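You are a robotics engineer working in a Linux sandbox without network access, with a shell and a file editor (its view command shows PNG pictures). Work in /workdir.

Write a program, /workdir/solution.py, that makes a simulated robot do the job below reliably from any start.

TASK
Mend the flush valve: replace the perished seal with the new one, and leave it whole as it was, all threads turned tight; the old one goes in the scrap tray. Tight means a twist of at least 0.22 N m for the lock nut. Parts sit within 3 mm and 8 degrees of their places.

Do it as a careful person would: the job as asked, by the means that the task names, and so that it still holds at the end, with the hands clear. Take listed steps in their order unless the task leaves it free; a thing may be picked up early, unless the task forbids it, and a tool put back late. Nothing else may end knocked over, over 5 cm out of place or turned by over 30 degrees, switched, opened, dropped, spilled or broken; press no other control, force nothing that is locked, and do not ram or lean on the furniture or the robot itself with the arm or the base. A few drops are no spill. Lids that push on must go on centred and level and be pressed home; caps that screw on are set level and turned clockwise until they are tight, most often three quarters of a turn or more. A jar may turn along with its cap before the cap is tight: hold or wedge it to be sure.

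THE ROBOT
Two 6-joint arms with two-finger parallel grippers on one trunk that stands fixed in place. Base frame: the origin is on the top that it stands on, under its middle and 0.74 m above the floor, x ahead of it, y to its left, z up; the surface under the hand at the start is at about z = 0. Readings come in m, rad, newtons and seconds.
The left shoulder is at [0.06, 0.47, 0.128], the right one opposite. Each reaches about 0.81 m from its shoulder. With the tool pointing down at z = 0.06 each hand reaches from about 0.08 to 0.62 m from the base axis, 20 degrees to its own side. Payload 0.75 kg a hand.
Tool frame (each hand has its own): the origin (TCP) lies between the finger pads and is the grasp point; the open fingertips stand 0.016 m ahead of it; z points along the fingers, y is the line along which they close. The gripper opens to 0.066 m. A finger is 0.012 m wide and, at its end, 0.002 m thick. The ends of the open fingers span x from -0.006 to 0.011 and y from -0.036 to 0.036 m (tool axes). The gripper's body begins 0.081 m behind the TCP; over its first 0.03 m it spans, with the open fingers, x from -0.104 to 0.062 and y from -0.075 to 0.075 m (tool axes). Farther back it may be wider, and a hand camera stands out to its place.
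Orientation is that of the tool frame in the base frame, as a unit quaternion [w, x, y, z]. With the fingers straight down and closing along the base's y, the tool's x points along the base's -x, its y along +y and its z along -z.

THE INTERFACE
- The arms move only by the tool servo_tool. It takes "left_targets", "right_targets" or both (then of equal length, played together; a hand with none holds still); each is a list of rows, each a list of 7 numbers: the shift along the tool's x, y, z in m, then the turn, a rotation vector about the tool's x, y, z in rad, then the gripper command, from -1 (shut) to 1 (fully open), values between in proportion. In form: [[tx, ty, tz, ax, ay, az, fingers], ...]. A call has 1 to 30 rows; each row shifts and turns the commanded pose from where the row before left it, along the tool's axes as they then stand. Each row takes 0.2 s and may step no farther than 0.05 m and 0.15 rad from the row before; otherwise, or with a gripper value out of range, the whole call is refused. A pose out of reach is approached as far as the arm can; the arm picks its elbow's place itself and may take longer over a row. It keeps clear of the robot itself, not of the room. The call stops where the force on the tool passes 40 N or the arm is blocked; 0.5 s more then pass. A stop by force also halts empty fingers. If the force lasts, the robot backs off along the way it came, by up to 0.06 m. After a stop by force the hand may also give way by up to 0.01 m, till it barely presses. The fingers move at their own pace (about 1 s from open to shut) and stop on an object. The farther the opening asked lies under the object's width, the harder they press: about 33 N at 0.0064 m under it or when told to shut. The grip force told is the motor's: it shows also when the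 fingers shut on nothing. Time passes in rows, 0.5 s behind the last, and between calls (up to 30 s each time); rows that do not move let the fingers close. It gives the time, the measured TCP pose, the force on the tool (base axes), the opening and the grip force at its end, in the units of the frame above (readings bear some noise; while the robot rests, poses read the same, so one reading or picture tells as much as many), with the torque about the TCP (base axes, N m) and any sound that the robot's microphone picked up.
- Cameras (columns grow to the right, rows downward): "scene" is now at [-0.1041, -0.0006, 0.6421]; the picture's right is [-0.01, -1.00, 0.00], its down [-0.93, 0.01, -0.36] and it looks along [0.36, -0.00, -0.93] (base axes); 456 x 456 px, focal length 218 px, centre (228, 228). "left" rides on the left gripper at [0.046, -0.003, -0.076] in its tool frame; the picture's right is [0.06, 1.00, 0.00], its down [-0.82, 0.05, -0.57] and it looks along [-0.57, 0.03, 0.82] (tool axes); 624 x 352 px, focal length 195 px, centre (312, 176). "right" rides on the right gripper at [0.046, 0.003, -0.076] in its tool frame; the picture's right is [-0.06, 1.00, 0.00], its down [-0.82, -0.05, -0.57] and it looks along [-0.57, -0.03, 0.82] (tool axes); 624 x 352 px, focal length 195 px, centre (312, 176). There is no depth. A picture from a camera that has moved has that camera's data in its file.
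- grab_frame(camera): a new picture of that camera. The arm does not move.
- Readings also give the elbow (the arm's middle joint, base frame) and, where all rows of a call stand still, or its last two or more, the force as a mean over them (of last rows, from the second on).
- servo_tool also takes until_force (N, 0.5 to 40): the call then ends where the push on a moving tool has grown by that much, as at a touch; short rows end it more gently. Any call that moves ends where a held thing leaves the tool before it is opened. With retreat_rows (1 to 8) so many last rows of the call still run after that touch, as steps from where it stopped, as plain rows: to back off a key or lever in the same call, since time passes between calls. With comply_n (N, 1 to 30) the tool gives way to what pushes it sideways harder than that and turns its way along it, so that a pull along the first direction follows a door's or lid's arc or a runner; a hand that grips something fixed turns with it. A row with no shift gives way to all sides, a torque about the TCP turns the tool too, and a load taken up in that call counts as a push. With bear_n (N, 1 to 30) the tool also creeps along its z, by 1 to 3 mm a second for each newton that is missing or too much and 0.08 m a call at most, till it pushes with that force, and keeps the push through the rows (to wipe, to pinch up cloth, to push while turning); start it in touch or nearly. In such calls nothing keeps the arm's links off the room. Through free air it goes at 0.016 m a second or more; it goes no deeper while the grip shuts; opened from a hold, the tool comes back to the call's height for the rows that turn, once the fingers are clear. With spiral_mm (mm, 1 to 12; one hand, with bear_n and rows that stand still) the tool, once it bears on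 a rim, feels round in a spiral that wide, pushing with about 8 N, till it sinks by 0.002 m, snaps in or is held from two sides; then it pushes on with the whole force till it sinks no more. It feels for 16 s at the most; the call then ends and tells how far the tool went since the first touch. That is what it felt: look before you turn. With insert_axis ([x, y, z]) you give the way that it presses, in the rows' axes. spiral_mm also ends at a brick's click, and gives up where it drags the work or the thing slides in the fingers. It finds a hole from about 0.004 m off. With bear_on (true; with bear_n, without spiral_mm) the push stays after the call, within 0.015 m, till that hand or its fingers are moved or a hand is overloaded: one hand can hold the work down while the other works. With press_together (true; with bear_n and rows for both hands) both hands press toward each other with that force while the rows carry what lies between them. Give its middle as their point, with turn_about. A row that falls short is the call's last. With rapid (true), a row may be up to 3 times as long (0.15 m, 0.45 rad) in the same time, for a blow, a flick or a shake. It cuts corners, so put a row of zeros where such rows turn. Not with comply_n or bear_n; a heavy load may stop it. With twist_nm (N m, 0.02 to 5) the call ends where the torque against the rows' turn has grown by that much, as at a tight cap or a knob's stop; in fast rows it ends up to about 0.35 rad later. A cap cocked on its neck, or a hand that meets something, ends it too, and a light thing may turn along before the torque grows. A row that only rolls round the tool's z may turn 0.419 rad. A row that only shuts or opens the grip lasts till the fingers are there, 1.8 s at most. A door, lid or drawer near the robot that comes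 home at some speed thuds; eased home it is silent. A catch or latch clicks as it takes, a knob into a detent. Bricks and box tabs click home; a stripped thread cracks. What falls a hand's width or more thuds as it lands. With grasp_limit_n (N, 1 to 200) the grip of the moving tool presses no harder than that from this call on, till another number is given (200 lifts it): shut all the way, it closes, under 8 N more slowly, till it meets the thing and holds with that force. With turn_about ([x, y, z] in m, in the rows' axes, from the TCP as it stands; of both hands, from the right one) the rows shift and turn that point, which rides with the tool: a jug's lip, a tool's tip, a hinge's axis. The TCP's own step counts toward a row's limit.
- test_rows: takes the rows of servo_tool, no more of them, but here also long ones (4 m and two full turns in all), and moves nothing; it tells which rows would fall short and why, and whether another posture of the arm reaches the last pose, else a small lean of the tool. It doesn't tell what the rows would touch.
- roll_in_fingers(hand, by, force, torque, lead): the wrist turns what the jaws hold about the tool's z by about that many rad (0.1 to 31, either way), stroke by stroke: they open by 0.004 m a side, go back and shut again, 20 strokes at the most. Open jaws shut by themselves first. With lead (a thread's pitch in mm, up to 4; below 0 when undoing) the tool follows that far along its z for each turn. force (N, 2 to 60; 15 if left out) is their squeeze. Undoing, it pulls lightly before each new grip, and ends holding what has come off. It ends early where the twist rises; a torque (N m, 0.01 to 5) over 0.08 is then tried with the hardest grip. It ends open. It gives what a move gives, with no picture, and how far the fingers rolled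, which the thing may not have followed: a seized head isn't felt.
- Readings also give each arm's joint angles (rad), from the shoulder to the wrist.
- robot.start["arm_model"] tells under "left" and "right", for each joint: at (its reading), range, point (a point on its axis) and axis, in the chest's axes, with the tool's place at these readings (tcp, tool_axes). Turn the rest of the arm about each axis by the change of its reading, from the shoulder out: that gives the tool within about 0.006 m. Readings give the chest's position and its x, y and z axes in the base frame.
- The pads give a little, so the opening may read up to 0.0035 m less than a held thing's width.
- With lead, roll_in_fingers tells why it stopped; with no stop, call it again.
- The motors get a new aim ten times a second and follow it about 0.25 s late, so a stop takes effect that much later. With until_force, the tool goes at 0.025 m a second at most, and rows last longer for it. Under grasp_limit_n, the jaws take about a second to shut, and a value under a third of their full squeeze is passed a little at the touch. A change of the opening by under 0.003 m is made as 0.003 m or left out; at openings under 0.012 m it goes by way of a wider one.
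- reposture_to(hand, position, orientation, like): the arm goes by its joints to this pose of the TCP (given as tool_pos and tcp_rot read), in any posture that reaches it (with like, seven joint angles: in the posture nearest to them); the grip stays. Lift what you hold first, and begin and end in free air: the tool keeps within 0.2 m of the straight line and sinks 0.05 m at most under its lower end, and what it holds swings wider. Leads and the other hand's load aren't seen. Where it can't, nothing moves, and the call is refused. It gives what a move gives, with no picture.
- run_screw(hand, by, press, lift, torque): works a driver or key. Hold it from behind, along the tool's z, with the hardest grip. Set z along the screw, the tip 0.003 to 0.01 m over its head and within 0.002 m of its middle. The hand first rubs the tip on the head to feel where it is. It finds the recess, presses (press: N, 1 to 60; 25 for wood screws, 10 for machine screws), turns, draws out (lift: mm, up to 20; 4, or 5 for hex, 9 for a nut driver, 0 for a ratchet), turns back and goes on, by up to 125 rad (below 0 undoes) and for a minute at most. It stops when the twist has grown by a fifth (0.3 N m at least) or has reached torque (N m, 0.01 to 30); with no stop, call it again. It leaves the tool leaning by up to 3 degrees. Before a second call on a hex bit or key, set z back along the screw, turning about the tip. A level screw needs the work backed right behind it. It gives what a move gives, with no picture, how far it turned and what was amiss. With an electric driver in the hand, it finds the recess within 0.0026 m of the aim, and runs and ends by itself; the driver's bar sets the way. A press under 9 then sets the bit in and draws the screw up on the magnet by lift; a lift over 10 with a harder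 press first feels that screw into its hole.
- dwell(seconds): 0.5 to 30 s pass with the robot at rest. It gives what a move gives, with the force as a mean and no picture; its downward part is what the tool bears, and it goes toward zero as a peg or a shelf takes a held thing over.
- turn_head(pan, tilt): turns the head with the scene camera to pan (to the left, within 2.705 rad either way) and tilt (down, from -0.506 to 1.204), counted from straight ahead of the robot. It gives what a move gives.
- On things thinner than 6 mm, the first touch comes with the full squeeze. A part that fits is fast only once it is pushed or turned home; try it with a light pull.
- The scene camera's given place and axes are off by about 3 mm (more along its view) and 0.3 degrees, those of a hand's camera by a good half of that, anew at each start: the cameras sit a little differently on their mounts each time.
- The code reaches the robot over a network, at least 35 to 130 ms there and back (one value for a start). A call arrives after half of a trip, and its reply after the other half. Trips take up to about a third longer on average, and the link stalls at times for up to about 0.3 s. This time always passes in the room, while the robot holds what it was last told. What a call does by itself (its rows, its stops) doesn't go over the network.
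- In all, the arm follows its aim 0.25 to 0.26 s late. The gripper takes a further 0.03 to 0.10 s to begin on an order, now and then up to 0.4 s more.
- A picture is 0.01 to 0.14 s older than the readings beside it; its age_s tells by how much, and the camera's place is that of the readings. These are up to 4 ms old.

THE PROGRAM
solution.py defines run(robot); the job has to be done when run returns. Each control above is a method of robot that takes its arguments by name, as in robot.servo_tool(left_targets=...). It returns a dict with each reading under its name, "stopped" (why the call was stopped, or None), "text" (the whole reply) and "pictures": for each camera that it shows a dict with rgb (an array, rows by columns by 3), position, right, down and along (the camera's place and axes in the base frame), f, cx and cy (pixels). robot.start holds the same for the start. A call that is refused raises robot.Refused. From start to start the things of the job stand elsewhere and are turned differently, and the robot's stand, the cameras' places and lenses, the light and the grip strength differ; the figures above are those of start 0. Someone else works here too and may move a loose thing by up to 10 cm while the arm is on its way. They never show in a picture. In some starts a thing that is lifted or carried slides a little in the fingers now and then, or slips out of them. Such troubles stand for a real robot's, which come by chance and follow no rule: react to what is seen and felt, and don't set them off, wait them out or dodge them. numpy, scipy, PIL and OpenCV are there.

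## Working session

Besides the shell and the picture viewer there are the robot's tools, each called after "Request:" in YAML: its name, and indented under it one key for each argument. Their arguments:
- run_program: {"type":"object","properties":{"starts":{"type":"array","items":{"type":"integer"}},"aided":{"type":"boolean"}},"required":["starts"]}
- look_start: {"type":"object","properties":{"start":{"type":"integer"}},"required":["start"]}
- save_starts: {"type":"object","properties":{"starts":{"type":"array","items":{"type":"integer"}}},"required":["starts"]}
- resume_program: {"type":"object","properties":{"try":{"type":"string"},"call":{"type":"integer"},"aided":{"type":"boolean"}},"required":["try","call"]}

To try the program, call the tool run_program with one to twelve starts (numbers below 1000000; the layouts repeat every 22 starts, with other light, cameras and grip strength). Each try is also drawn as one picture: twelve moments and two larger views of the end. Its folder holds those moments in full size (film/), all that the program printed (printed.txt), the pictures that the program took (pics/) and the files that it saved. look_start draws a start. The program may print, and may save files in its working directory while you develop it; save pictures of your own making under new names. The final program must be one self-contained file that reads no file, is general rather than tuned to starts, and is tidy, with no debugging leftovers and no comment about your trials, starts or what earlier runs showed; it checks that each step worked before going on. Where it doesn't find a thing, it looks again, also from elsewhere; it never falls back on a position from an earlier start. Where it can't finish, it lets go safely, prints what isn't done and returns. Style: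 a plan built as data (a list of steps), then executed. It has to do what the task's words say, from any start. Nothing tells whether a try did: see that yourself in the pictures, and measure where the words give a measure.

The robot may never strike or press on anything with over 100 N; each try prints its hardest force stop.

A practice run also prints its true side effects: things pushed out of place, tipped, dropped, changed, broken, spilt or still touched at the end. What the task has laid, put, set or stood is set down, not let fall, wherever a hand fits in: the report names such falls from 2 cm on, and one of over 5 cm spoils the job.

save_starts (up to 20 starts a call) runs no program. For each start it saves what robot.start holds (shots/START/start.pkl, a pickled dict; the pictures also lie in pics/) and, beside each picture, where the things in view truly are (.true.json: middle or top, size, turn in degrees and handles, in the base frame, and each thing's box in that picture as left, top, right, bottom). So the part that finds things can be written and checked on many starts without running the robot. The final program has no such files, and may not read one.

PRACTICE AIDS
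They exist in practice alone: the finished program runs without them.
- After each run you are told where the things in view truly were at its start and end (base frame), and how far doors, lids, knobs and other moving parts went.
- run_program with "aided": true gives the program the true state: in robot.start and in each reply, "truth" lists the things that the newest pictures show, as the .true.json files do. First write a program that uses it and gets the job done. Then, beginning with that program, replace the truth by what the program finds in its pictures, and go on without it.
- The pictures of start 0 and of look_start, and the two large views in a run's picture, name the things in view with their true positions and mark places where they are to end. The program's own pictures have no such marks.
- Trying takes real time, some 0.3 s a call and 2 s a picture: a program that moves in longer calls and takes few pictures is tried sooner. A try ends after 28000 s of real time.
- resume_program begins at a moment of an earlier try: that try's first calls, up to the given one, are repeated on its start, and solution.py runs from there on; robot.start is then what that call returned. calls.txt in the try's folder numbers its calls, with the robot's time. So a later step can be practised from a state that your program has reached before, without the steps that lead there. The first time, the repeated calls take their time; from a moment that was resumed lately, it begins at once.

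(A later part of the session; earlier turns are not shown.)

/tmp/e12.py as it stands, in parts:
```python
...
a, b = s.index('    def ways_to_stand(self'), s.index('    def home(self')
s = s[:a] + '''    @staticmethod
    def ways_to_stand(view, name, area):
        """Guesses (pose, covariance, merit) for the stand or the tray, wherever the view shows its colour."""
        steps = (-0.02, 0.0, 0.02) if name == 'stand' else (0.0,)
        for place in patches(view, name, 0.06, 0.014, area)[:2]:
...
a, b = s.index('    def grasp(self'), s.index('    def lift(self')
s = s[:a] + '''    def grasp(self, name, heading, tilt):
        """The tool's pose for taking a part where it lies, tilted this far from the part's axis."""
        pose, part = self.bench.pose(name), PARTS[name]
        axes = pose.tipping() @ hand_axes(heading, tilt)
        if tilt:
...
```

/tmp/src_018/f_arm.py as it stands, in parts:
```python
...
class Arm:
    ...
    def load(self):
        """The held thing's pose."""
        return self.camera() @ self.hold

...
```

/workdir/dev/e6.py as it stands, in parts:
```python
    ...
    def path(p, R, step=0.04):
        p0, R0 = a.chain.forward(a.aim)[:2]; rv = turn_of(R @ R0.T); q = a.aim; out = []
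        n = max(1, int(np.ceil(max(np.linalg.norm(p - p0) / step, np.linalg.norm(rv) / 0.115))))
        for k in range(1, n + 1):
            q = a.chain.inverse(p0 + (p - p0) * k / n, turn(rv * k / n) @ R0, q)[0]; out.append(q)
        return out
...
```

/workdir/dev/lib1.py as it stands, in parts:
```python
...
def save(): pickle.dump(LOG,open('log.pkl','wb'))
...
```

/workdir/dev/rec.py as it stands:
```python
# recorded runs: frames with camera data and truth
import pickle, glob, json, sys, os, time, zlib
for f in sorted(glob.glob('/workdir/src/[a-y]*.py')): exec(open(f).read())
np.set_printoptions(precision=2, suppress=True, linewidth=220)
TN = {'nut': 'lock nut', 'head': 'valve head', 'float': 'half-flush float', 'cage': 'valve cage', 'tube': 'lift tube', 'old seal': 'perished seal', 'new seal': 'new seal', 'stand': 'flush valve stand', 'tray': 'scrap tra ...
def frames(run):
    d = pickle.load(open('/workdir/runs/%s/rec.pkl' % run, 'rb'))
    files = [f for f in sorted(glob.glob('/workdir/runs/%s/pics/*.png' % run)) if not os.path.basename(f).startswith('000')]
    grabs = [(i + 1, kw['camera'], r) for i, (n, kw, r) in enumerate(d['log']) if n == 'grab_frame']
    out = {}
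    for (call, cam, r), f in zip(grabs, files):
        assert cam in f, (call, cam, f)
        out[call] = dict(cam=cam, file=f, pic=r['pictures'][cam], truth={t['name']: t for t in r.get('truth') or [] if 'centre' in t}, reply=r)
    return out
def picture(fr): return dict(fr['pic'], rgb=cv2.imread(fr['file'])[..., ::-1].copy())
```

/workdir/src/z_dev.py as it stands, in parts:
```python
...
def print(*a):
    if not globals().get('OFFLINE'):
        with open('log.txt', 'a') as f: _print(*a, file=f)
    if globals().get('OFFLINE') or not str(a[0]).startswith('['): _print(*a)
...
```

View /workdir/runs/021_start12/film.png

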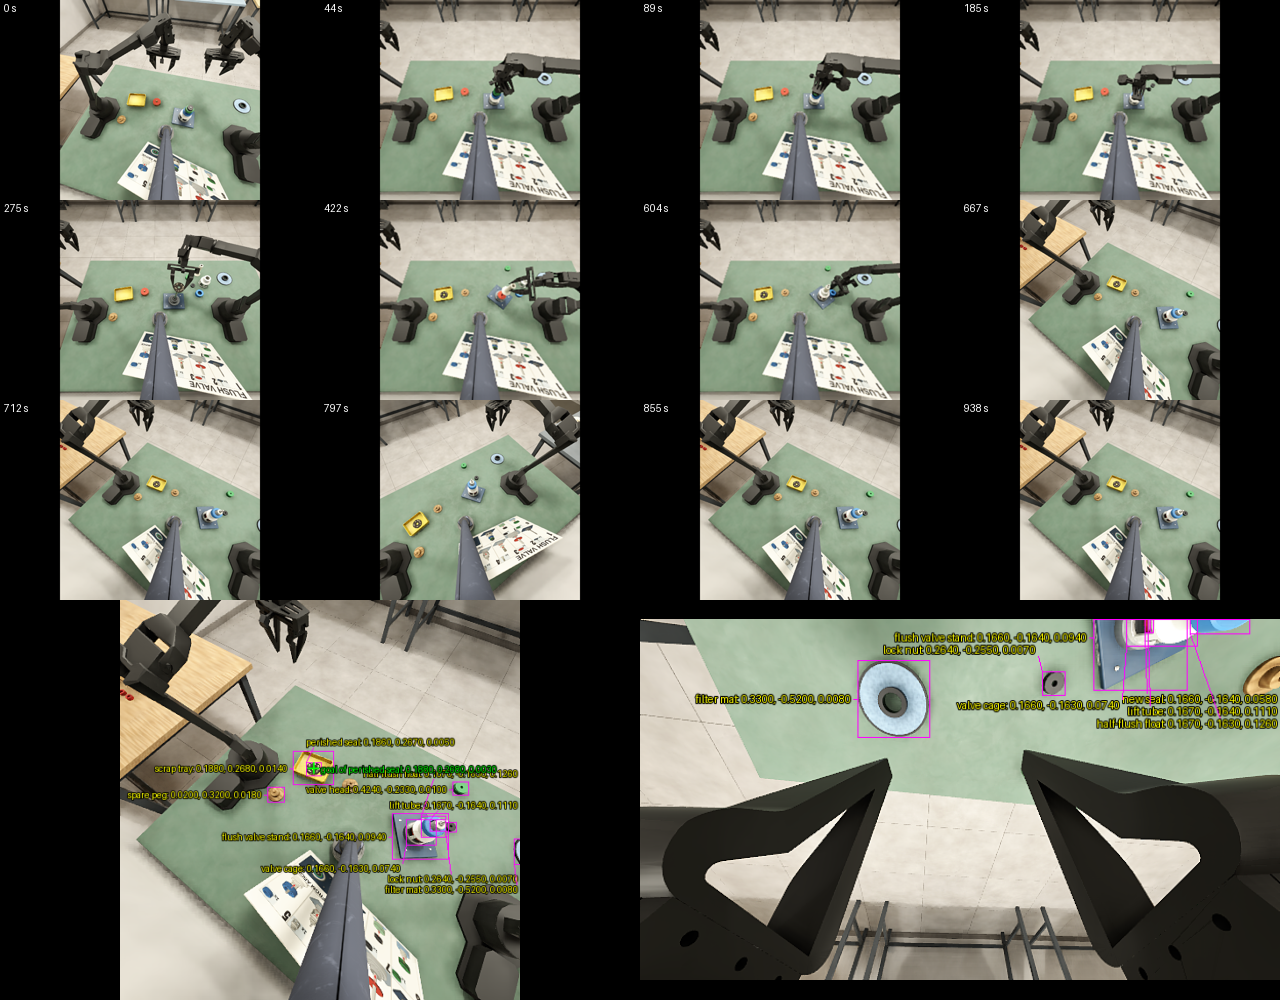

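```bash
cd /workdir; awk '/STEP 13 /,/RECOVER head snapshot 106/' runs/021_start12/log.txt | cut -c1-200 | head -60; cat src/b_sizes.py src/d_find.py; grep -n "head" runs/021_start12/log.txt | sed -n 1,14p | cut -c1-200
```

```text
[453 -1s] STEP 13 put on the head real 2620 offsets [-2.6 -1.4  6.8  2.4 17.6 14.9]
[455 644s]   move [ 332.3 -228.8   64.9] miss [-4.6  1.5  1.8] F [-4.6 -4.7 -0.5] 
[456 -1s]   sight head False ov0.00 sh0.00 su0 n100 moved [0. 0. 0.] [ 332.3 -228.7   -0.1] y-35 t0.1 T(424 -233 0 y49 t0)
[456 -1s]   search head False  T(424 -233 0 y49 t0)
[457 646s]   move [ 332.3 -228.7  240. ] miss [ 2.3 -1.  -3.2] F [-0.2 -0.3 -4.1] 
[458 -1s]   search head False  T(424 -233 0 y49 t0)
[459 650s]   move [ 300.1 -423.1  320. ] miss [-0.6 -2.6  0.2] F [5.4 2.1 5.4] 
[461 -1s]   search head False  T(424 -233 0 y49 t0)
[463 -1s]   search head True [ 435.1 -235.4   13.4] y-1 t179.3 m1.64 ov0.72 sh0.46 li0.64 n116 T(424 -233 0 y49 t0)
[464 658s]   move [ 435.  -235.4   90. ] miss [-2.2  8.1 -0.4] F [-7.3 -5.1 -0.3] 
[465 -1s]   search head False  T(424 -233 0 y49 t0)
[466 659s]   move [ 435.  -235.4  150. ] miss [ 0.8 -0.5 -4.2] F [ 0.6  1.7 -4.2] 
[467 -1s]   search head False  T(424 -233 0 y49 t0)
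[468 661s]   move [ 435.  -235.4  240. ] miss [-0.7 -2.1  3. ] F [-9.2 -5.6 -3.7] 
[469 -1s]   search head False  T(424 -233 0 y49 t0)
[470 665s]   move [ 300.1 -423.1  320. ] miss [ 0.5 -3.  -2.2] F [5.  2.3 4.3] 
[472 -1s]   search head False  T(424 -233 0 y49 t0)
[473 670s]   move [ 300. -350.  260.] miss [-1.8  0.6  0.7] F [-5.3 -2.9 -4.1] 
[474 -1s]   search head False  T(424 -233 0 y49 t0)
[475 672s]   move [ 150. -270.  260.] miss [-0.1  3.1  2.7] F [-1.8 -4.2 -3.9] 
[476 -1s]   search head False  T(424 -233 0 y49 t0)
[477 676s]   move [ 260. -150.  260.] miss [ 5.8 -1.5  0.1] F [-5.7 -7.  -5.2] 
[478 -1s]   search head False  T(424 -233 0 y49 t0)
[479 680s]   move [  20. -250.  260.] miss [ 2.  -1.2 -2.9] F [0.7 5.7 2.2] 
[480 -1s]   search head False  T(424 -233 0 y49 t0)
[481 685s]   move [ 300.1 -423.1  320. ] miss [-4.2  0.8 -5.9] F [-4.3 -0.3 -5.1] 
[482 690s]   move [280. 200. 260.] miss [-4.9 -3.6  2.8] F [-3.4  6.2 -3.7] 
[483 -1s]   search head False  T(424 -233 0 y49 t0)
While trying to put on the head: the head was not found.
[483 -1s] RECOVER head snapshot 105
[486 697s]   move [300.1 422.9 320. ] miss [-1.9  1.6  0.5] F [ 4.2 -1.3  4.2] 
[487 701s]   move [ 163.3 -163.7  233.1] miss [2.1 1.7 6.4] F [-1.6 -6.1 -3.9] 
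[488 -1s]   sight stand True ov0.94 sh0.51 su2 n567 moved [ 0.5 -0.2  0.5] [ 163.1 -163.     0.1] y-54 t0.2 T(166 -164 0 y36 t0)
[488 -1s]   search_rod head None T(424 -233 0 y49 t0)
[489 706s]   move [ 300.1 -423.1  320. ] miss [ 0.5  3.4 -3.3] F [-4.4  0.1 -4.5] 
[491 -1s]   search head False  T(424 -233 0 y49 t0)
[493 -1s]   search head False  T(424 -233 0 y49 t0)
[495 -1s]   search head False  T(424 -233 0 y49 t0)
[496 714s]   move [ 300. -350.  260.] miss [ 0.4 -0.8 -2.5] F [-5.4 -2.5 -4.4] 
[497 -1s]   search head False  T(424 -233 0 y49 t0)
[498 717s]   move [ 150. -270.  260.] miss [-1.   2.4  3.8] F [-1.9 -4.9 -4.5] 
[499 -1s]   search head False  T(424 -233 0 y49 t0)
[500 720s]   move [ 260. -150.  260.] miss [ 1.7 -2.  -0.1] F [-5.8 -6.2 -4.7] 
[501 -1s]   search head False  T(424 -233 0 y49 t0)
[502 724s]   move [  20. -250.  260.] miss [2.4 0.8 0.3] F [-0.4  6.1  2.3] 
[503 -1s]   search head False  T(424 -233 0 y49 t0)
[504 729s]   move [ 300.1 -423.1  320. ] miss [-4.3  1.2 -6.7] F [-4.5  0.1 -4.7] 
[505 734s]   move [280. 200. 260.] miss [-2.6 -3.9 -0.2] F [-3.2  5.8 -4.4] 
[506 -1s]   search head False  T(424 -233 0 y49 t0)
While trying to put on the head: the head was not found.
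[506 -1s] RECOVER head snapshot 106
PLATE = np.array([60.1, 74.4])
SHAPES = {
    'stand': Shape([(40, 13.8, 31.5), (6, 56, 166.2), (3.8, 168, 187)], [(3.15, 188)], rectangle(*PLATE, 13.2, 5),
                   [(x, y, 3.3, 15.6) for x in (-40.4, 40.4) for y in (-50.6, 50.6)]),
    'tray': Shape(lines=rectangle(65, 50, 27.5, 14)),
    'old seal': Shape([(28.8, 0.5, 4)], [(6.4, 4.6)], play=0.5),
    'new seal': Shape([(28.8, 0.5, 4)], [(6.4, 4.6)], play=0.5),
    'tube': Shape([(27.4, 0, 2.5), (13.7, 1, 98.8)], [(6.8, 99.8)], play=0.5),
    'cage': Shape([(35.9, 1.5, 47.3), (24, 44, 79)], [(14.5, 79.8)], play=0.6),
    'float': Shape([(28, 1.9, 22.1)], [(14.55, 22.2)], play=0.8),
    'head': Shape([(23, 0, 18.9)], [(4.5, 19), (14.7, 0)], play=0.7),
    'nut': Shape([(16.1, 0.9, 13.4)], [(4.6, 14)], play=0.1),
}

# Hue and its tolerance in degrees, range of saturation, range of brightness beside the table's.
# Where the saturation may be zero, nearly white pixels count whatever their hue.
COLOURS = {
    'table': (110, 42, 0.06, 0.31, 0.25, 1.5),
    'stand': (212, 30, 0.06, 0.80, 0.30, 1.25),
    'tray': (52, 14, 0.28, 1.00, 0.90, 9.0),
    'old seal': (42, 30, 0.10, 0.58, 0.20, 0.85),
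    'new seal': (9, 14, 0.40, 1.00, 0.60, 9.0),
    'tube': (40, 35, 0.00, 0.36, 0.55, 9.0),
    'cage': (0, 75, 0.00, 0.24, 0.60, 9.0),
    'float': (210, 18, 0.33, 1.00, 0.50, 9.0),
    'head': (130, 18, 0.25, 1.00, 0.45, 9.0),
    'nut': (0, 180, 0.00, 0.14, 0.10, 0.85),
}

# The width under the fingers and the height; how far above the foot the TCP takes it from above, and
# the fingertips take it at a slant; the height of the foot when the part is home, and the heights of
# the foot where its bore can catch on the way there.
Part = namedtuple('Part', 'width height grip waist seat gates')
PARTS = {
    'old seal': Part(0.058, 0.0045, 0.0150, 0.0022, 0.0563, (0.188, 0.167)),
    'new seal': Part(0.058, 0.0045, 0.0150, 0.0022, 0.0563, (0.188, 0.167)),
    'tube': Part(0.027, 0.100, 0.089, 0.080, 0.0608, (0.188,)),
    'cage': Part(0.048, 0.080, 0.083, 0.068, 0.034, (0.114,)),
    'float': Part(0.056, 0.024, 0.021, 0.012, 0.114, (0.161,)),
    'head': Part(0.046, 0.020, 0.020, 0.010, 0.153, (0.188,)),
    'nut': Part(0.032, 0.014, 0.0195, 0.007, 0.173, (0.188,)),
}
ROD_TOP = 0.188
PITCH = 0.00125
PEG_SHOULDER = 0.0243
PLATE_TOP = 0.015
TRAY_FLOOR = 0.003


# ---------------------------------------------------------------- finding things by their colour

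CELL = 0.004
CELLS = np.stack(np.broadcast_arrays(*np.mgrid[-0.05:0.62:CELL, -0.70:0.70:CELL], 0.0), -1)
SHOULDERS = {'right': np.array([0.06, -0.47, 0.0]), 'left': np.array([0.06, 0.47, 0.0])}
MAST = (-0.015, 0.0, 0.05, 1.0)


def distances(place):
    """How far each cell of the table is from this place."""
    return np.linalg.norm(CELLS - flat(place), axis=2)


def coloured(view, name):
    """The pixels that have this thing's colour."""
    hue, saturation, value = cv2.split(view.hsv)
    middle, tolerance, pale, deep, dark, bright = COLOURS[name]
    tinted = (abs((hue - middle + 180) % 360 - 180) <= tolerance) | (pale == 0) & (saturation < 0.09)
    return tinted & (saturation >= pale) & (saturation <= deep) & (value >= dark) & (value <= bright) & ~view.covered


def tinted(view, name, pose):
    """Whether the picture has a part's colour where it would show the part at this pose."""
    shape = SHAPES[name]
    points = pose.carry(arc((shape.drums[-1, 0] + shape.rims[0, 0]) / 2, PARTS[name].waist)[0])
    u, v = view.pixels(points[view.shows(points)]).round().astype(int).T
    return len(u) > 0 and coloured(view, name)[v, u].mean() > 0.3


def likeness(view, name, pose):
    """The overlap, from 0 to 1, of a part's silhouette at this pose and the patch of its colour there."""
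    inside, seen = view.silhouette(pose, SHAPES[name].hulls()), coloured(view, name)
    near = cv2.distanceTransform((~inside).astype(np.uint8), cv2.DIST_L2, 3) < 0.3 * np.sqrt(inside.sum())
    return (seen & inside).sum() / max((seen & near | inside & ~view.covered).sum(), 30)


def chart(view, names, height):
    """For each cell of the table, whether the view shows the colour of one of these things at that height over it."""
    points = CELLS + height * UP
    uv = view.pixels(points).astype(np.float32)
    mask = np.any([coloured(view, name) for name in names], axis=0)
    seen = cv2.remap(mask.astype(np.float32), uv[..., 0], uv[..., 1], cv2.INTER_LINEAR)
    return seen * (view.depth(points) > 0.02)


def patches(view, name, radius, height, area):
    """The likeliest places in an area of the table of a patch of this thing's colour and size."""
    reach = int(1.6 * radius / CELL) + 1
    distance = np.hypot(*np.mgrid[-reach:reach + 1, -reach:reach + 1]) * CELL
    disc, ring = distance <= radius, (distance > 1.15 * radius) & (distance <= 1.6 * radius)
    grounds = ['table', 'tray', 'stand'] if name in PARTS else ['table']
    score, table = (cv2.filter2D(chart(view, names, height), -1, kernel, borderType=cv2.BORDER_CONSTANT)
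                    for names, kernel in (([name], disc / disc.sum() - 0.7 * ring / ring.sum()),
                                          (grounds, ring / ring.sum())))
    robot = (distances(MAST) < 0.06) | (np.minimum(*map(distances, SHOULDERS.values())) < 0.115)
    score[(table < 0.1) | robot | ~area] = 0
    places = []
    while score.max() > 0.2 and len(places) < 6:
        places.append(CELLS[np.unravel_index(score.argmax(), score.shape)])
        score[distances(places[-1]) < 1.6 * radius] = 0
    return places


def elbow_room(view):
    """For each cell, how far it is from anything that isn't bare table."""
    bare = cv2.medianBlur((chart(view, ['table'], 0.0) > 0.4).astype(np.uint8), 3)
    return cv2.distanceTransform(bare, cv2.DIST_L2, 5) * CELL
90:[111 -1s] STEP 4 take off the head real 937 offsets [ -7.2  -0.8  10.5  -2.4  16.  -10. ]
98:[118 165s]   take head tilt 0 w 0.0434 gf 33.0 F [0.1 0.  5.1] T [-13.  -9.  -2.]
100:[120 -1s]   load head ov0.95 sh0.58 su0 n78 grip [-1.9  0.1 18.7] [ 1.2 -0. ] [ 135.1 -101.6  171.7] y2 t0.3 T(135 -101 172 y90 t0)
102:[122 -1s]   load head ov0.97 sh0.53 su1 n78 grip [-2.1  0.1 19. ] [ 0.9 -0.2] [ 135.4 -101.3  208.9] y2 t0.2 T(135 -100 209 y90 t1)
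104:[124 -1s]   load head ov0.96 sh0.37 su0 n78 grip [-1.8  0.  18.8] [0.6 0.1] [ 337.  -230.9   23.9] y-35 t0.3 T(340 -229 25 y53 t0)
108:[129 -1s]   sight head True ov1.00 sh0.53 su2 n100 moved [ 0.   0.1 -1. ] [ 333.  -231.5   -0.1] y-35 t0.1 T(336 -228 0 y53 t0)
449:[453 -1s] STEP 13 put on the head real 2620 offsets [-2.6 -1.4  6.8  2.4 17.6 14.9]
451:[456 -1s]   sight head False ov0.00 sh0.00 su0 n100 moved [0. 0. 0.] [ 332.3 -228.7   -0.1] y-35 t0.1 T(424 -233 0 y49 t0)
452:[456 -1s]   search head False  T(424 -233 0 y49 t0)
454:[458 -1s]   search head False  T(424 -233 0 y49 t0)
456:[461 -1s]   search head False  T(424 -233 0 y49 t0)
457:[463 -1s]   search head True [ 435.1 -235.4   13.4] y-1 t179.3 m1.64 ov0.72 sh0.46 li0.64 n116 T(424 -233 0 y49 t0)
459:[465 -1s]   search head False  T(424 -233 0 y49 t0)
461:[467 -1s]   search head False  T(424 -233 0 y49 t0)
```

```bash
cd /workdir; cat src/b_shapes.py src/c_fit.py; cat dev/snap.py; ls runs/021_start12/pics | tail -60 | head -30
```

```text
# ---------------------------------------------------------------- the things of the job

class Shape:
    """An outline in mm above a thing's foot: drums (r, low, high), rims (r, height), lines and studs."""

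    def __init__(self, drums=(), rims=(), lines=(), studs=(), play=0.0, pace=4.0):
        self.drums = np.array(drums, float).reshape(-1, 3) * MM
        self.rims = np.array(rims, float).reshape(-1, 2) * MM
        self.lines = np.array(lines, float).reshape(-1, 2, 3) * MM
        self.studs = np.array(studs, float).reshape(-1, 4) * MM
        self.play, self.pace = play * MM, pace * MM

    def edges(self, eye):
        """The outline from `eye`, as a list of (points, tangents)."""
        found = [stroke(a, b, self.pace) for a, b in self.lines] + [arc(r, z) for r, z in self.rims]
        found += [(arc(r, z)[0] + (x, y, 0), arc(r, z)[1]) for x, y, r, z in self.studs]
        facing, distance = bearing(eye), norm(eye[:2])
        for r, low, high in self.drums:
            half = np.arccos(r / max(distance, r))
            near, far = (facing - half, facing + half), (facing + half, facing + 2 * np.pi - half)
            found.append(arc(r, high, *(far if eye[2] > high else near)))
            found.append(arc(r, low, *(far if eye[2] < low else near)))
            for side in near if half else ():
                found.append(stroke(r * toward(side) + low * UP, r * toward(side) + high * UP, self.pace))
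        return found

    def hulls(self):
        """For each drum, points whose convex hull it is."""
        return [np.vstack([arc(r, low)[0], arc(r, high)[0]]) for r, low, high in self.drums]

    def rested(self, place, axes):
        """The pose with these axes that touches the level of `place` and has its middle above it."""
        points = np.vstack(self.hulls()) @ axes.T
        return Pose(place - flat(axes[:, 2] * self.drums[-1, 2] / 2) - points[:, 2].min() * UP, axes)


class Screen(Shape):
    """Drums that hide what lies behind them and have no outline of their own."""

    def edges(self, eye):
        return []


def arc(r, z, first=0.0, last=2 * np.pi):
    count = int((last - first) * (4 + 250 * r))
    a = first + (last - first) * (np.arange(count) + 0.5) / max(count, 1)
    return np.c_[r * np.cos(a), r * np.sin(a), z + 0 * a], np.c_[-np.sin(a), np.cos(a), 0 * a]


def stroke(a, b, pace):
    along = np.linspace(0, 1, int(norm(b - a) / pace) + 2)[1:-1, None]
    return a + along * (b - a), np.tile((b - a) / norm(b - a), (len(along), 1))


def rectangle(x, y, z, cut):
    return ([[(s * x, cut - y, z), (s * x, y - cut, z)] for s in (-1, 1)]
            + [[(cut - x, s * y, z), (x - cut, s * y, z)] for s in (-1, 1)])




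# ---------------------------------------------------------------- fitting outlines to a picture

class View:
    """A picture, the pose of its camera and the pixels that something nearer covers."""

    def __init__(self, picture, camera):
        rgb = balanced(picture['rgb'].astype(np.float32) / 255)
        self.lab = cv2.GaussianBlur(cv2.cvtColor(np.minimum(0.62 * rgb, 1), cv2.COLOR_RGB2Lab), (0, 0), 0.6)
        self.hsv = cv2.cvtColor(rgb, cv2.COLOR_RGB2HSV)
        self.f = picture['f']
        self.centre = np.array([picture['cx'], picture['cy']]) - 0.5
        self.camera = camera
        self.covered = np.zeros(rgb.shape[:2], bool)

    def depth(self, points):
        return (points - self.camera.p) @ self.camera.R[:, 2]

    def pixels(self, points):
        c = (points - self.camera.p) @ self.camera.R
        return c[..., :2] / np.maximum(c[..., 2:], 1e-3) * self.f + self.centre

    def silhouette(self, pose, hulls, margin=0):
        """The pixels within the convex hull of any of these sets of points."""
        mask = np.zeros(self.covered.shape, np.uint8)
        for points in hulls:
            hull = cv2.convexHull(np.clip(self.pixels(pose.carry(points)), -5000, 5000).round().astype(np.int32))
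            cv2.fillConvexPoly(mask, hull, 1)
            cv2.polylines(mask, [hull], True, 1, max(2 * margin, 1))
        return mask > 0

    def cover(self, pose, hulls, margin=3):
        """Marks a thing as hiding what lies behind it."""
        self.covered |= self.silhouette(pose, hulls, margin)

    def shows(self, points):
        uv = self.pixels(points)
        height, width = self.covered.shape
        inside = (self.depth(points) > 0.02) & (uv > 3).all(-1) & (uv < (width - 4, height - 4)).all(-1)
        u, v = uv[inside].round().astype(int).T
        inside[inside] = ~self.covered[v, u]
        return inside

    def sample(self, uv):
        uv = uv.astype(np.float32)
        return cv2.remap(self.lab, uv[..., 0], uv[..., 1], cv2.INTER_CUBIC, borderMode=cv2.BORDER_REPLICATE)


def balanced(rgb):
    """A picture with its exposure and colour cast set by the green of the table, whose brightness becomes 1."""
    hue, saturation, value = cv2.split(cv2.cvtColor(rgb, cv2.COLOR_RGB2HSV))
    table = (abs(hue - 118) < 45) & (abs(saturation - 0.2) < 0.1) & (value > 0.4 * np.percentile(value, 85))
    scale = (0.87, 1.0, 0.835) / np.median(rgb[table], axis=0) if table.sum() > 500 else 1.6
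    return (rgb * scale).astype(np.float32)


def camera_pose(picture):
    return Pose(picture['position'], squared_up([picture['right'], picture['down'], picture['along']]).T)


def behind(points, eye, drums, skin=0.0007):
    """Which points lie within or behind one of these drums, which share the z axis."""
    ray = eye - points
    rise = np.where(abs(ray[:, 2]) < 1e-9, 1e-9, ray[:, 2])
    nearest = -(points[:, :2] * ray[:, :2]).sum(1) / np.maximum((ray[:, :2] ** 2).sum(1), 1e-12)
    hidden = np.zeros(len(points), bool)
    for r, low, high in drums:
        a, b = (low - points[:, 2]) / rise, (high - skin - points[:, 2]) / rise
        first, last = np.maximum(np.minimum(a, b), 0), np.minimum(np.maximum(a, b), 1)
        closest = points[:, :2] + np.clip(nearest, first, last)[:, None] * ray[:, :2]
        hidden |= (first < last) & (np.linalg.norm(closest, axis=1) < r - skin)
    return hidden


class Outline:
    """The edge points that a view should show of a stack of (shape, height), and how they move."""

    def __init__(self, view, stack, pose):
        eye = pose.R.T @ (view.camera.p - pose.p)
        edges = [(points + z * UP, tangents, k) for k, (shape, z) in enumerate(stack)
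                 for points, tangents in shape.edges(eye - z * UP)]
        local, tangents = (np.vstack([edge[i] for edge in edges]) for i in (0, 1))
        edge_of = np.repeat(np.arange(len(edges)), [len(edge[0]) for edge in edges])
        drums = np.vstack([shape.drums + (0, z, z) for shape, z in stack])
        points = pose.carry(local)
        keep = view.shows(points) & ~behind(local, eye, drums)
        points, tangents = points[keep], tangents[keep] @ pose.R.T
        self.view, self.count, self.edge = view, len(points), edge_of[keep]
        self.piece = np.array([edge[2] for edge in edges])[self.edge]
        self.uv = view.pixels(points)
        along = view.pixels(points + 1e-4 * tangents) - self.uv
        self.along = along / (np.linalg.norm(along, axis=1, keepdims=True) + 1e-12)
        self.normal = self.along[:, ::-1] * (1, -1)
        slant = -(self.normal * (self.uv - view.centre)).sum(1) / view.f
        pull = np.c_[self.normal, slant] @ view.camera.R.T * (view.f / view.depth(points))[:, None]
        self.slope = np.c_[pull, np.cross(points - pose.p, pull)]

    def contrast(self, reach):
        """The colour gradient across each point, every half pixel out to `reach`."""
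        offsets = np.arange(-reach - 1, reach + 1.01, 0.5)
        line = self.uv[:, None] + offsets[:, None] * self.normal[:, None]
        profile = sum(self.view.sample(line + k * self.along[:, None]) for k in (-1, 0, 1)) / 3
        return offsets[1:-1], np.linalg.norm(profile[:, 2:] - profile[:, :-2], axis=2)

    def candidates(self, reach):
        """Offset and strength of the three strongest edges across each point."""
        offsets, g = self.contrast(reach)
        left, middle, right = g[:, :-2], g[:, 1:-1], g[:, 2:]
        strength = np.where((middle >= left) & (middle > right) & (middle > 2.5), middle, 0)
        places = offsets[1:-1] + 0.25 * (left - right) / np.minimum(left - 2 * middle + right, -1e-6)
        best = np.argsort(-strength, axis=1)[:, :3]
        return np.take_along_axis(places, best, 1), np.take_along_axis(strength, best, 1)


def rough_fit(view, stack, pose, prior):
    """A cross-entropy search, within the prior, for the pose that puts most points on edges."""
    outline = Outline(view, stack, pose)
    if outline.count < 12:
        return pose
    play = np.sqrt(((outline.slope @ prior) * outline.slope).sum(1))
    reach = int(np.clip(3 * np.percentile(play, 90), 4, 36))
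    offsets, g = outline.contrast(reach)
    g = np.minimum(g, 12)
    weight = np.linalg.inv(prior)
    random = np.random.default_rng(0)
    mean, cov = np.zeros(6), prior
    for blur in (4, 3, 3, 2, 2, 1.5, 1):
        smooth = gaussian_filter1d(g, blur, axis=1)
        tries = random.multivariate_normal(mean, cov, 900, check_valid='ignore')
        index = np.clip(((tries @ outline.slope.T - offsets[0]) * 2).round().astype(int), 0, len(offsets) - 1)
        score = smooth[np.arange(outline.count), index].mean(1) - 0.03 * ((tries @ weight) * tries).sum(1)
        elite = tries[np.argsort(-score)[:45]]
        mean, cov = elite.mean(0), np.cov(elite.T) * 1.3
    return pose.nudged(mean)


class Fit:
    """The pose of a stack in a view, given a guess and its covariance.

    Beside the pose it solves for each loose part's play and for a small bias of each edge, so
    that `cov` is honest. `overall` is the share that was found of the outline's `count` points,
    and `sharpness` the same with faint edges counting less.
    """

    def __init__(self, view, stack, guess, prior, seed=None):
        start = (guess, prior) if seed is None else (guess.nudged(seed), prior / 6)
        self.pose, self.cov = rough_fit(view, stack, *start), prior
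        for gate in (3.0, 2.0, 1.5):
            outline = Outline(view, stack, self.pose)
            if outline.count < 20:
                self.overall = self.sharpness = self.count = 0
                break
            self.improve(outline, stack, guess, prior, gate)
        self.delta = self.pose.minus(guess)
        self.surprise = float(self.delta @ np.linalg.solve(prior, self.delta))

    def improve(self, outline, stack, guess, prior, gate):
        columns, deviations = [outline.slope], []
        for k, (shape, _) in enumerate(stack):
            columns.append(outline.slope[:, :2] * (outline.piece == k)[:, None])
            deviations += [shape.play * (k > 0) + 1e-6] * 2
        edges = np.unique(outline.edge)
        slope = np.hstack(columns + [outline.edge[:, None] == edges])
        stiffness = block_diag(np.linalg.inv(prior), np.diag(1 / np.r_[deviations, np.full(len(edges), 0.3)] ** 2))
        spent = np.r_[self.pose.minus(guess), np.zeros(len(stiffness) - 6)]
        places, strengths = outline.candidates(gate + 2)
        rows, step = np.arange(outline.count), np.zeros(len(stiffness))
        for _ in range(6):
            misses = places - (slope @ step)[:, None]
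            pick = np.argmax(np.sqrt(strengths) * np.exp(-2 * np.minimum(abs(misses) / gate, 5) ** 2), 1)
            miss, strength = misses[rows, pick], strengths[rows, pick]
            weight = np.minimum(strength / 10, 1) * np.maximum(1 - (miss / gate) ** 2, 0) ** 2 / 0.5 ** 2
            cov = np.linalg.inv(slope.T @ (slope * weight[:, None]) + stiffness)
            step = step + cov @ (slope.T @ (weight * miss) - stiffness @ (spent + step))
        found = (abs(miss) < 1) & (strength > 0)
        self.pose, self.cov, self.overall = self.pose.nudged(step[:6]), cov[:6, :6], found.mean()
        self.shifts = step[6:6 + 2 * len(stack)].reshape(-1, 2)
        self.sharpness = (found * np.minimum(strength / 20, 1)).mean()
        self.count = outline.count
        self.debug = (outline, miss + (slope @ step) - outline.slope @ step[:6], strength, found, step)


def wide_fit(view, stack, guess, prior):
    """The best of the fits from starting points all over a wide prior."""
    seeds = np.random.default_rng(0).multivariate_normal(np.zeros(6), 1.5 * prior, 24, check_valid='ignore')
    return max((Fit(view, stack, guess, prior, seed) for seed in (None, *seeds)),
               key=lambda fit: fit.sharpness - 0.003 * fit.surprise)
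import pickle,glob,zlib,sys,traceback
for f in sorted(glob.glob('/workdir/src/[a-h]*.py')): exec(compile(open(f).read(),f,'exec'))
np.set_printoptions(precision=3,suppress=True,linewidth=200)
def thaw(o):
    if isinstance(o, tuple) and len(o) == 3 and isinstance(o[0], str) and o[0] == 'OBJ':
        x = object.__new__(globals()[o[1]]); x.__dict__.update({k: thaw(v) for k, v in o[2].items()}); return x
    if isinstance(o, dict): return {k: thaw(v) for k, v in o.items()}
    if isinstance(o, np.ndarray) and o.dtype == np.float16: return o.astype(np.float32)
    return o
def snap(run,key):
    job=thaw(pickle.loads(zlib.decompress(pickle.load(open('/workdir/runs/%s/rec.pkl'%run,'rb'))['snaps'][key][1]))); job.arms=job.right,job.left
    for a in job.arms: a.belief=job.bench.belief
    return job
590_scene.json
590_scene.png
592_right.json
592_right.png
594_right.json
594_right.png
596_right.json
596_right.png
598_right.json
598_right.png
601_left.json
601_left.png
606_right.json
606_right.png
609_scene.json
609_scene.png
611_right.json
611_right.png
613_right.json
613_right.png
615_right.json
615_right.png
618_scene.json
618_scene.png
620_scene.json
620_scene.png
622_right.json
622_right.png
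624_right.json
624_right.png
```

```bash
cd /workdir; ls runs/021_start12/pics | grep png | awk -F_ '$1>=455 && $1<=475'; python3 - <<'E'
from PIL import Image
import glob,os
fs=[f for f in sorted(glob.glob('/workdir/runs/021_start12/pics/*.png')) if 455<=int(os.path.basename(f).split('_')[0])<=470]
ims=[Image.open(f) for f in fs]
W=Image.new('RGB',(624*3,456*3))
for k,i in enumerate(ims[:9]): W.paste(i,(624*(k%3),456*(k//3)))
W.save('/tmp/a.png'); print(fs)
E
```

```text
455_right.png
459_right.png
461_right.png
467_right.png
469_right.png
471_right.png
474_right.png
['/workdir/runs/021_start12/pics/455_right.png', '/workdir/runs/021_start12/pics/459_right.png', '/workdir/runs/021_start12/pics/461_right.png', '/workdir/runs/021_start12/pics/467_right.png', '/workdir/runs/021_start12/pics/469_right.png']
```

View /tmp/a.png

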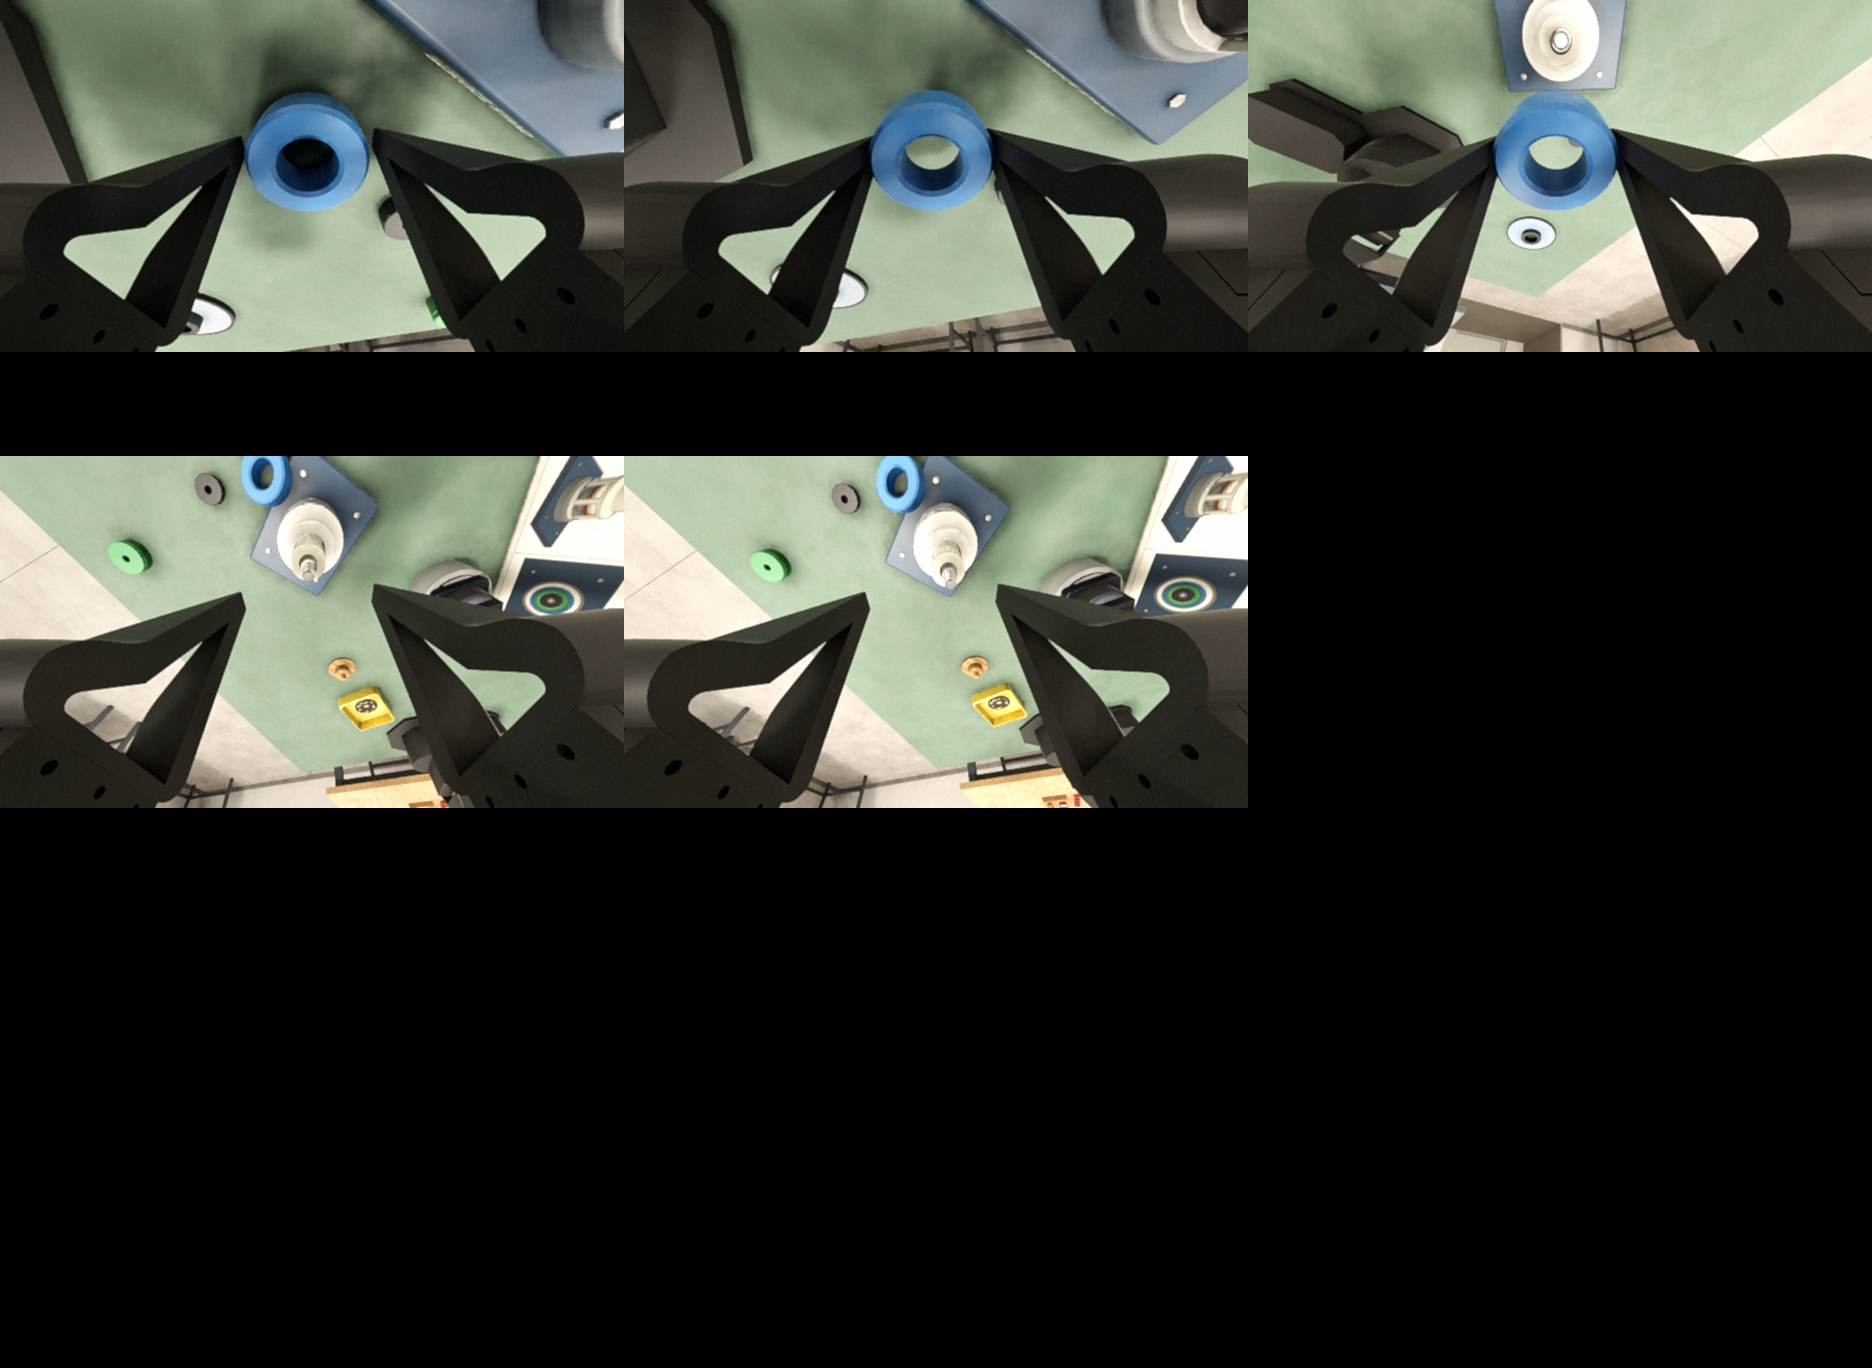

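```bash
cd /workdir; cat dev/raw.py | head -40; head -5 runs/021_start12/calls.txt; ls runs/021_start12/pics | head; python3 - <<'E'
import pickle
r=pickle.load(open('/workdir/runs/021_start12/rec.pkl','rb'))
print(len(r['log']))
for i in range(452,470):
    n,kw,rep=r['log'][i]; print(i+1,n,kw if n!='servo_tool' else '',list(rep.get('pictures',{})), [ (k,v) for p in rep.get('pictures',{}).values() for k,v in p.items() if k in('file','path')])
E
```

```text
# raw.py RUN:CALL[:NAME] ... -> montage of the raw frames, true place circled
import sys; args=sys.argv[1:]; sys.argv=['x']
exec(open('/workdir/dev/views.py').read())
tiles=[]
for a in args:
    run,c,*name=a.split(':'); c=int(c); fr=frames(run)[c]; job,arm,v=view_at(run,c,fr); im=cv2.imread(fr['file'])
    for n in name:
        cv2.circle(im,tuple(v.pixels(true_pose(fr['truth'][TN[n]]).p).round().astype(int)),25,(0,0,255),1)
    t=np.zeros((456,624,3),np.uint8); t[:im.shape[0],:im.shape[1]]=im; cv2.putText(t,a,(5,450),0,.5,(0,255,255)); tiles.append(t)
while len(tiles)%3: tiles.append(tiles[0]*0)
cv2.imwrite('/tmp/show.png',np.vstack([np.hstack(tiles[i:i+3]) for i in range(0,len(tiles),3)]))
1 3.5 s servo_tool
2 7.3 s servo_tool
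3 8.6 s turn_head
4 8.6 s grab_frame
5 25.4 s turn_head
000_left.json
000_left.png
000_right.json
000_right.png
000_scene.json
000_scene.png
005_scene.json
005_scene.png
008_scene.json
008_scene.png
613
453 grab_frame {'camera': 'right'} ['right'] []
454 servo_tool  [] []
455 servo_tool  [] []
456 grab_frame {'camera': 'right'} ['right'] []
457 servo_tool  [] []
458 grab_frame {'camera': 'right'} ['right'] []
459 servo_tool  [] []
460 turn_head {'pan': 0.0, 'tilt': 1.2} [] []
461 grab_frame {'camera': 'scene'} ['scene'] []
462 turn_head {'pan': -0.6, 'tilt': 1.2} [] []
463 grab_frame {'camera': 'scene'} ['scene'] []
464 servo_tool  [] []
465 grab_frame {'camera': 'right'} ['right'] []
466 servo_tool  [] []
467 grab_frame {'camera': 'right'} ['right'] []
468 servo_tool  [] []
469 grab_frame {'camera': 'right'} ['right'] []
470 servo_tool  [] []
```

```bash
cd /workdir; cat dev/views.py; python3 dev/raw.py 021_start12:456:head 021_start12:458:head 021_start12:461:head 021_start12:465:head 021_start12:467:head 021_start12:469:head
```

```text
exec(open('/workdir/dev/rec.py').read())
def thaw(o):
    if isinstance(o, tuple) and len(o) == 3 and isinstance(o[0], str) and o[0] == 'OBJ':
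        x = object.__new__(globals()[o[1]]); x.__dict__.update({k: thaw(v) for k, v in o[2].items()}); return x
    if isinstance(o, dict): return {k: thaw(v) for k, v in o.items()}
    if isinstance(o, np.ndarray) and o.dtype == np.float16: return o.astype(np.float32)
    return o
def job_at(run, call, cache={}):
    if run not in cache: cache[run] = pickle.load(open('/workdir/runs/%s/rec.pkl' % run, 'rb'))['snaps']
    n, b = max((v for v in cache[run].values() if v[0] < call), key=lambda v: v[0])
    job = thaw(pickle.loads(zlib.decompress(b))); job.arms = job.right, job.left
    for a in job.arms: a.belief = job.bench.belief
    return job
def view_at(run, call, fr):
    job = job_at(run, call); p = picture(fr)
    if fr['cam'] == 'scene': return job, None, View(p, camera_pose(p))
    arm = getattr(job, fr['cam']); arm.held = None
    log = view_at.logs.setdefault(run, None) or pickle.load(open('/workdir/runs/%s/rec.pkl' % run, 'rb'))['log']; view_at.logs[run] = log
    arm.read(next(r for n, k, r in log[call - 1::-1] if 'left_joint angles' in r))
    class R:
        def grab_frame(s, camera): return dict(pictures={camera: p})
    arm.robot = R()
    return job, arm, arm.look()
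view_at.logs = {}
def true_pose(t): return upright(np.r_[t['centre'][:2], t['foot_top_z'][0]], t['yaw'] * DEG)
```

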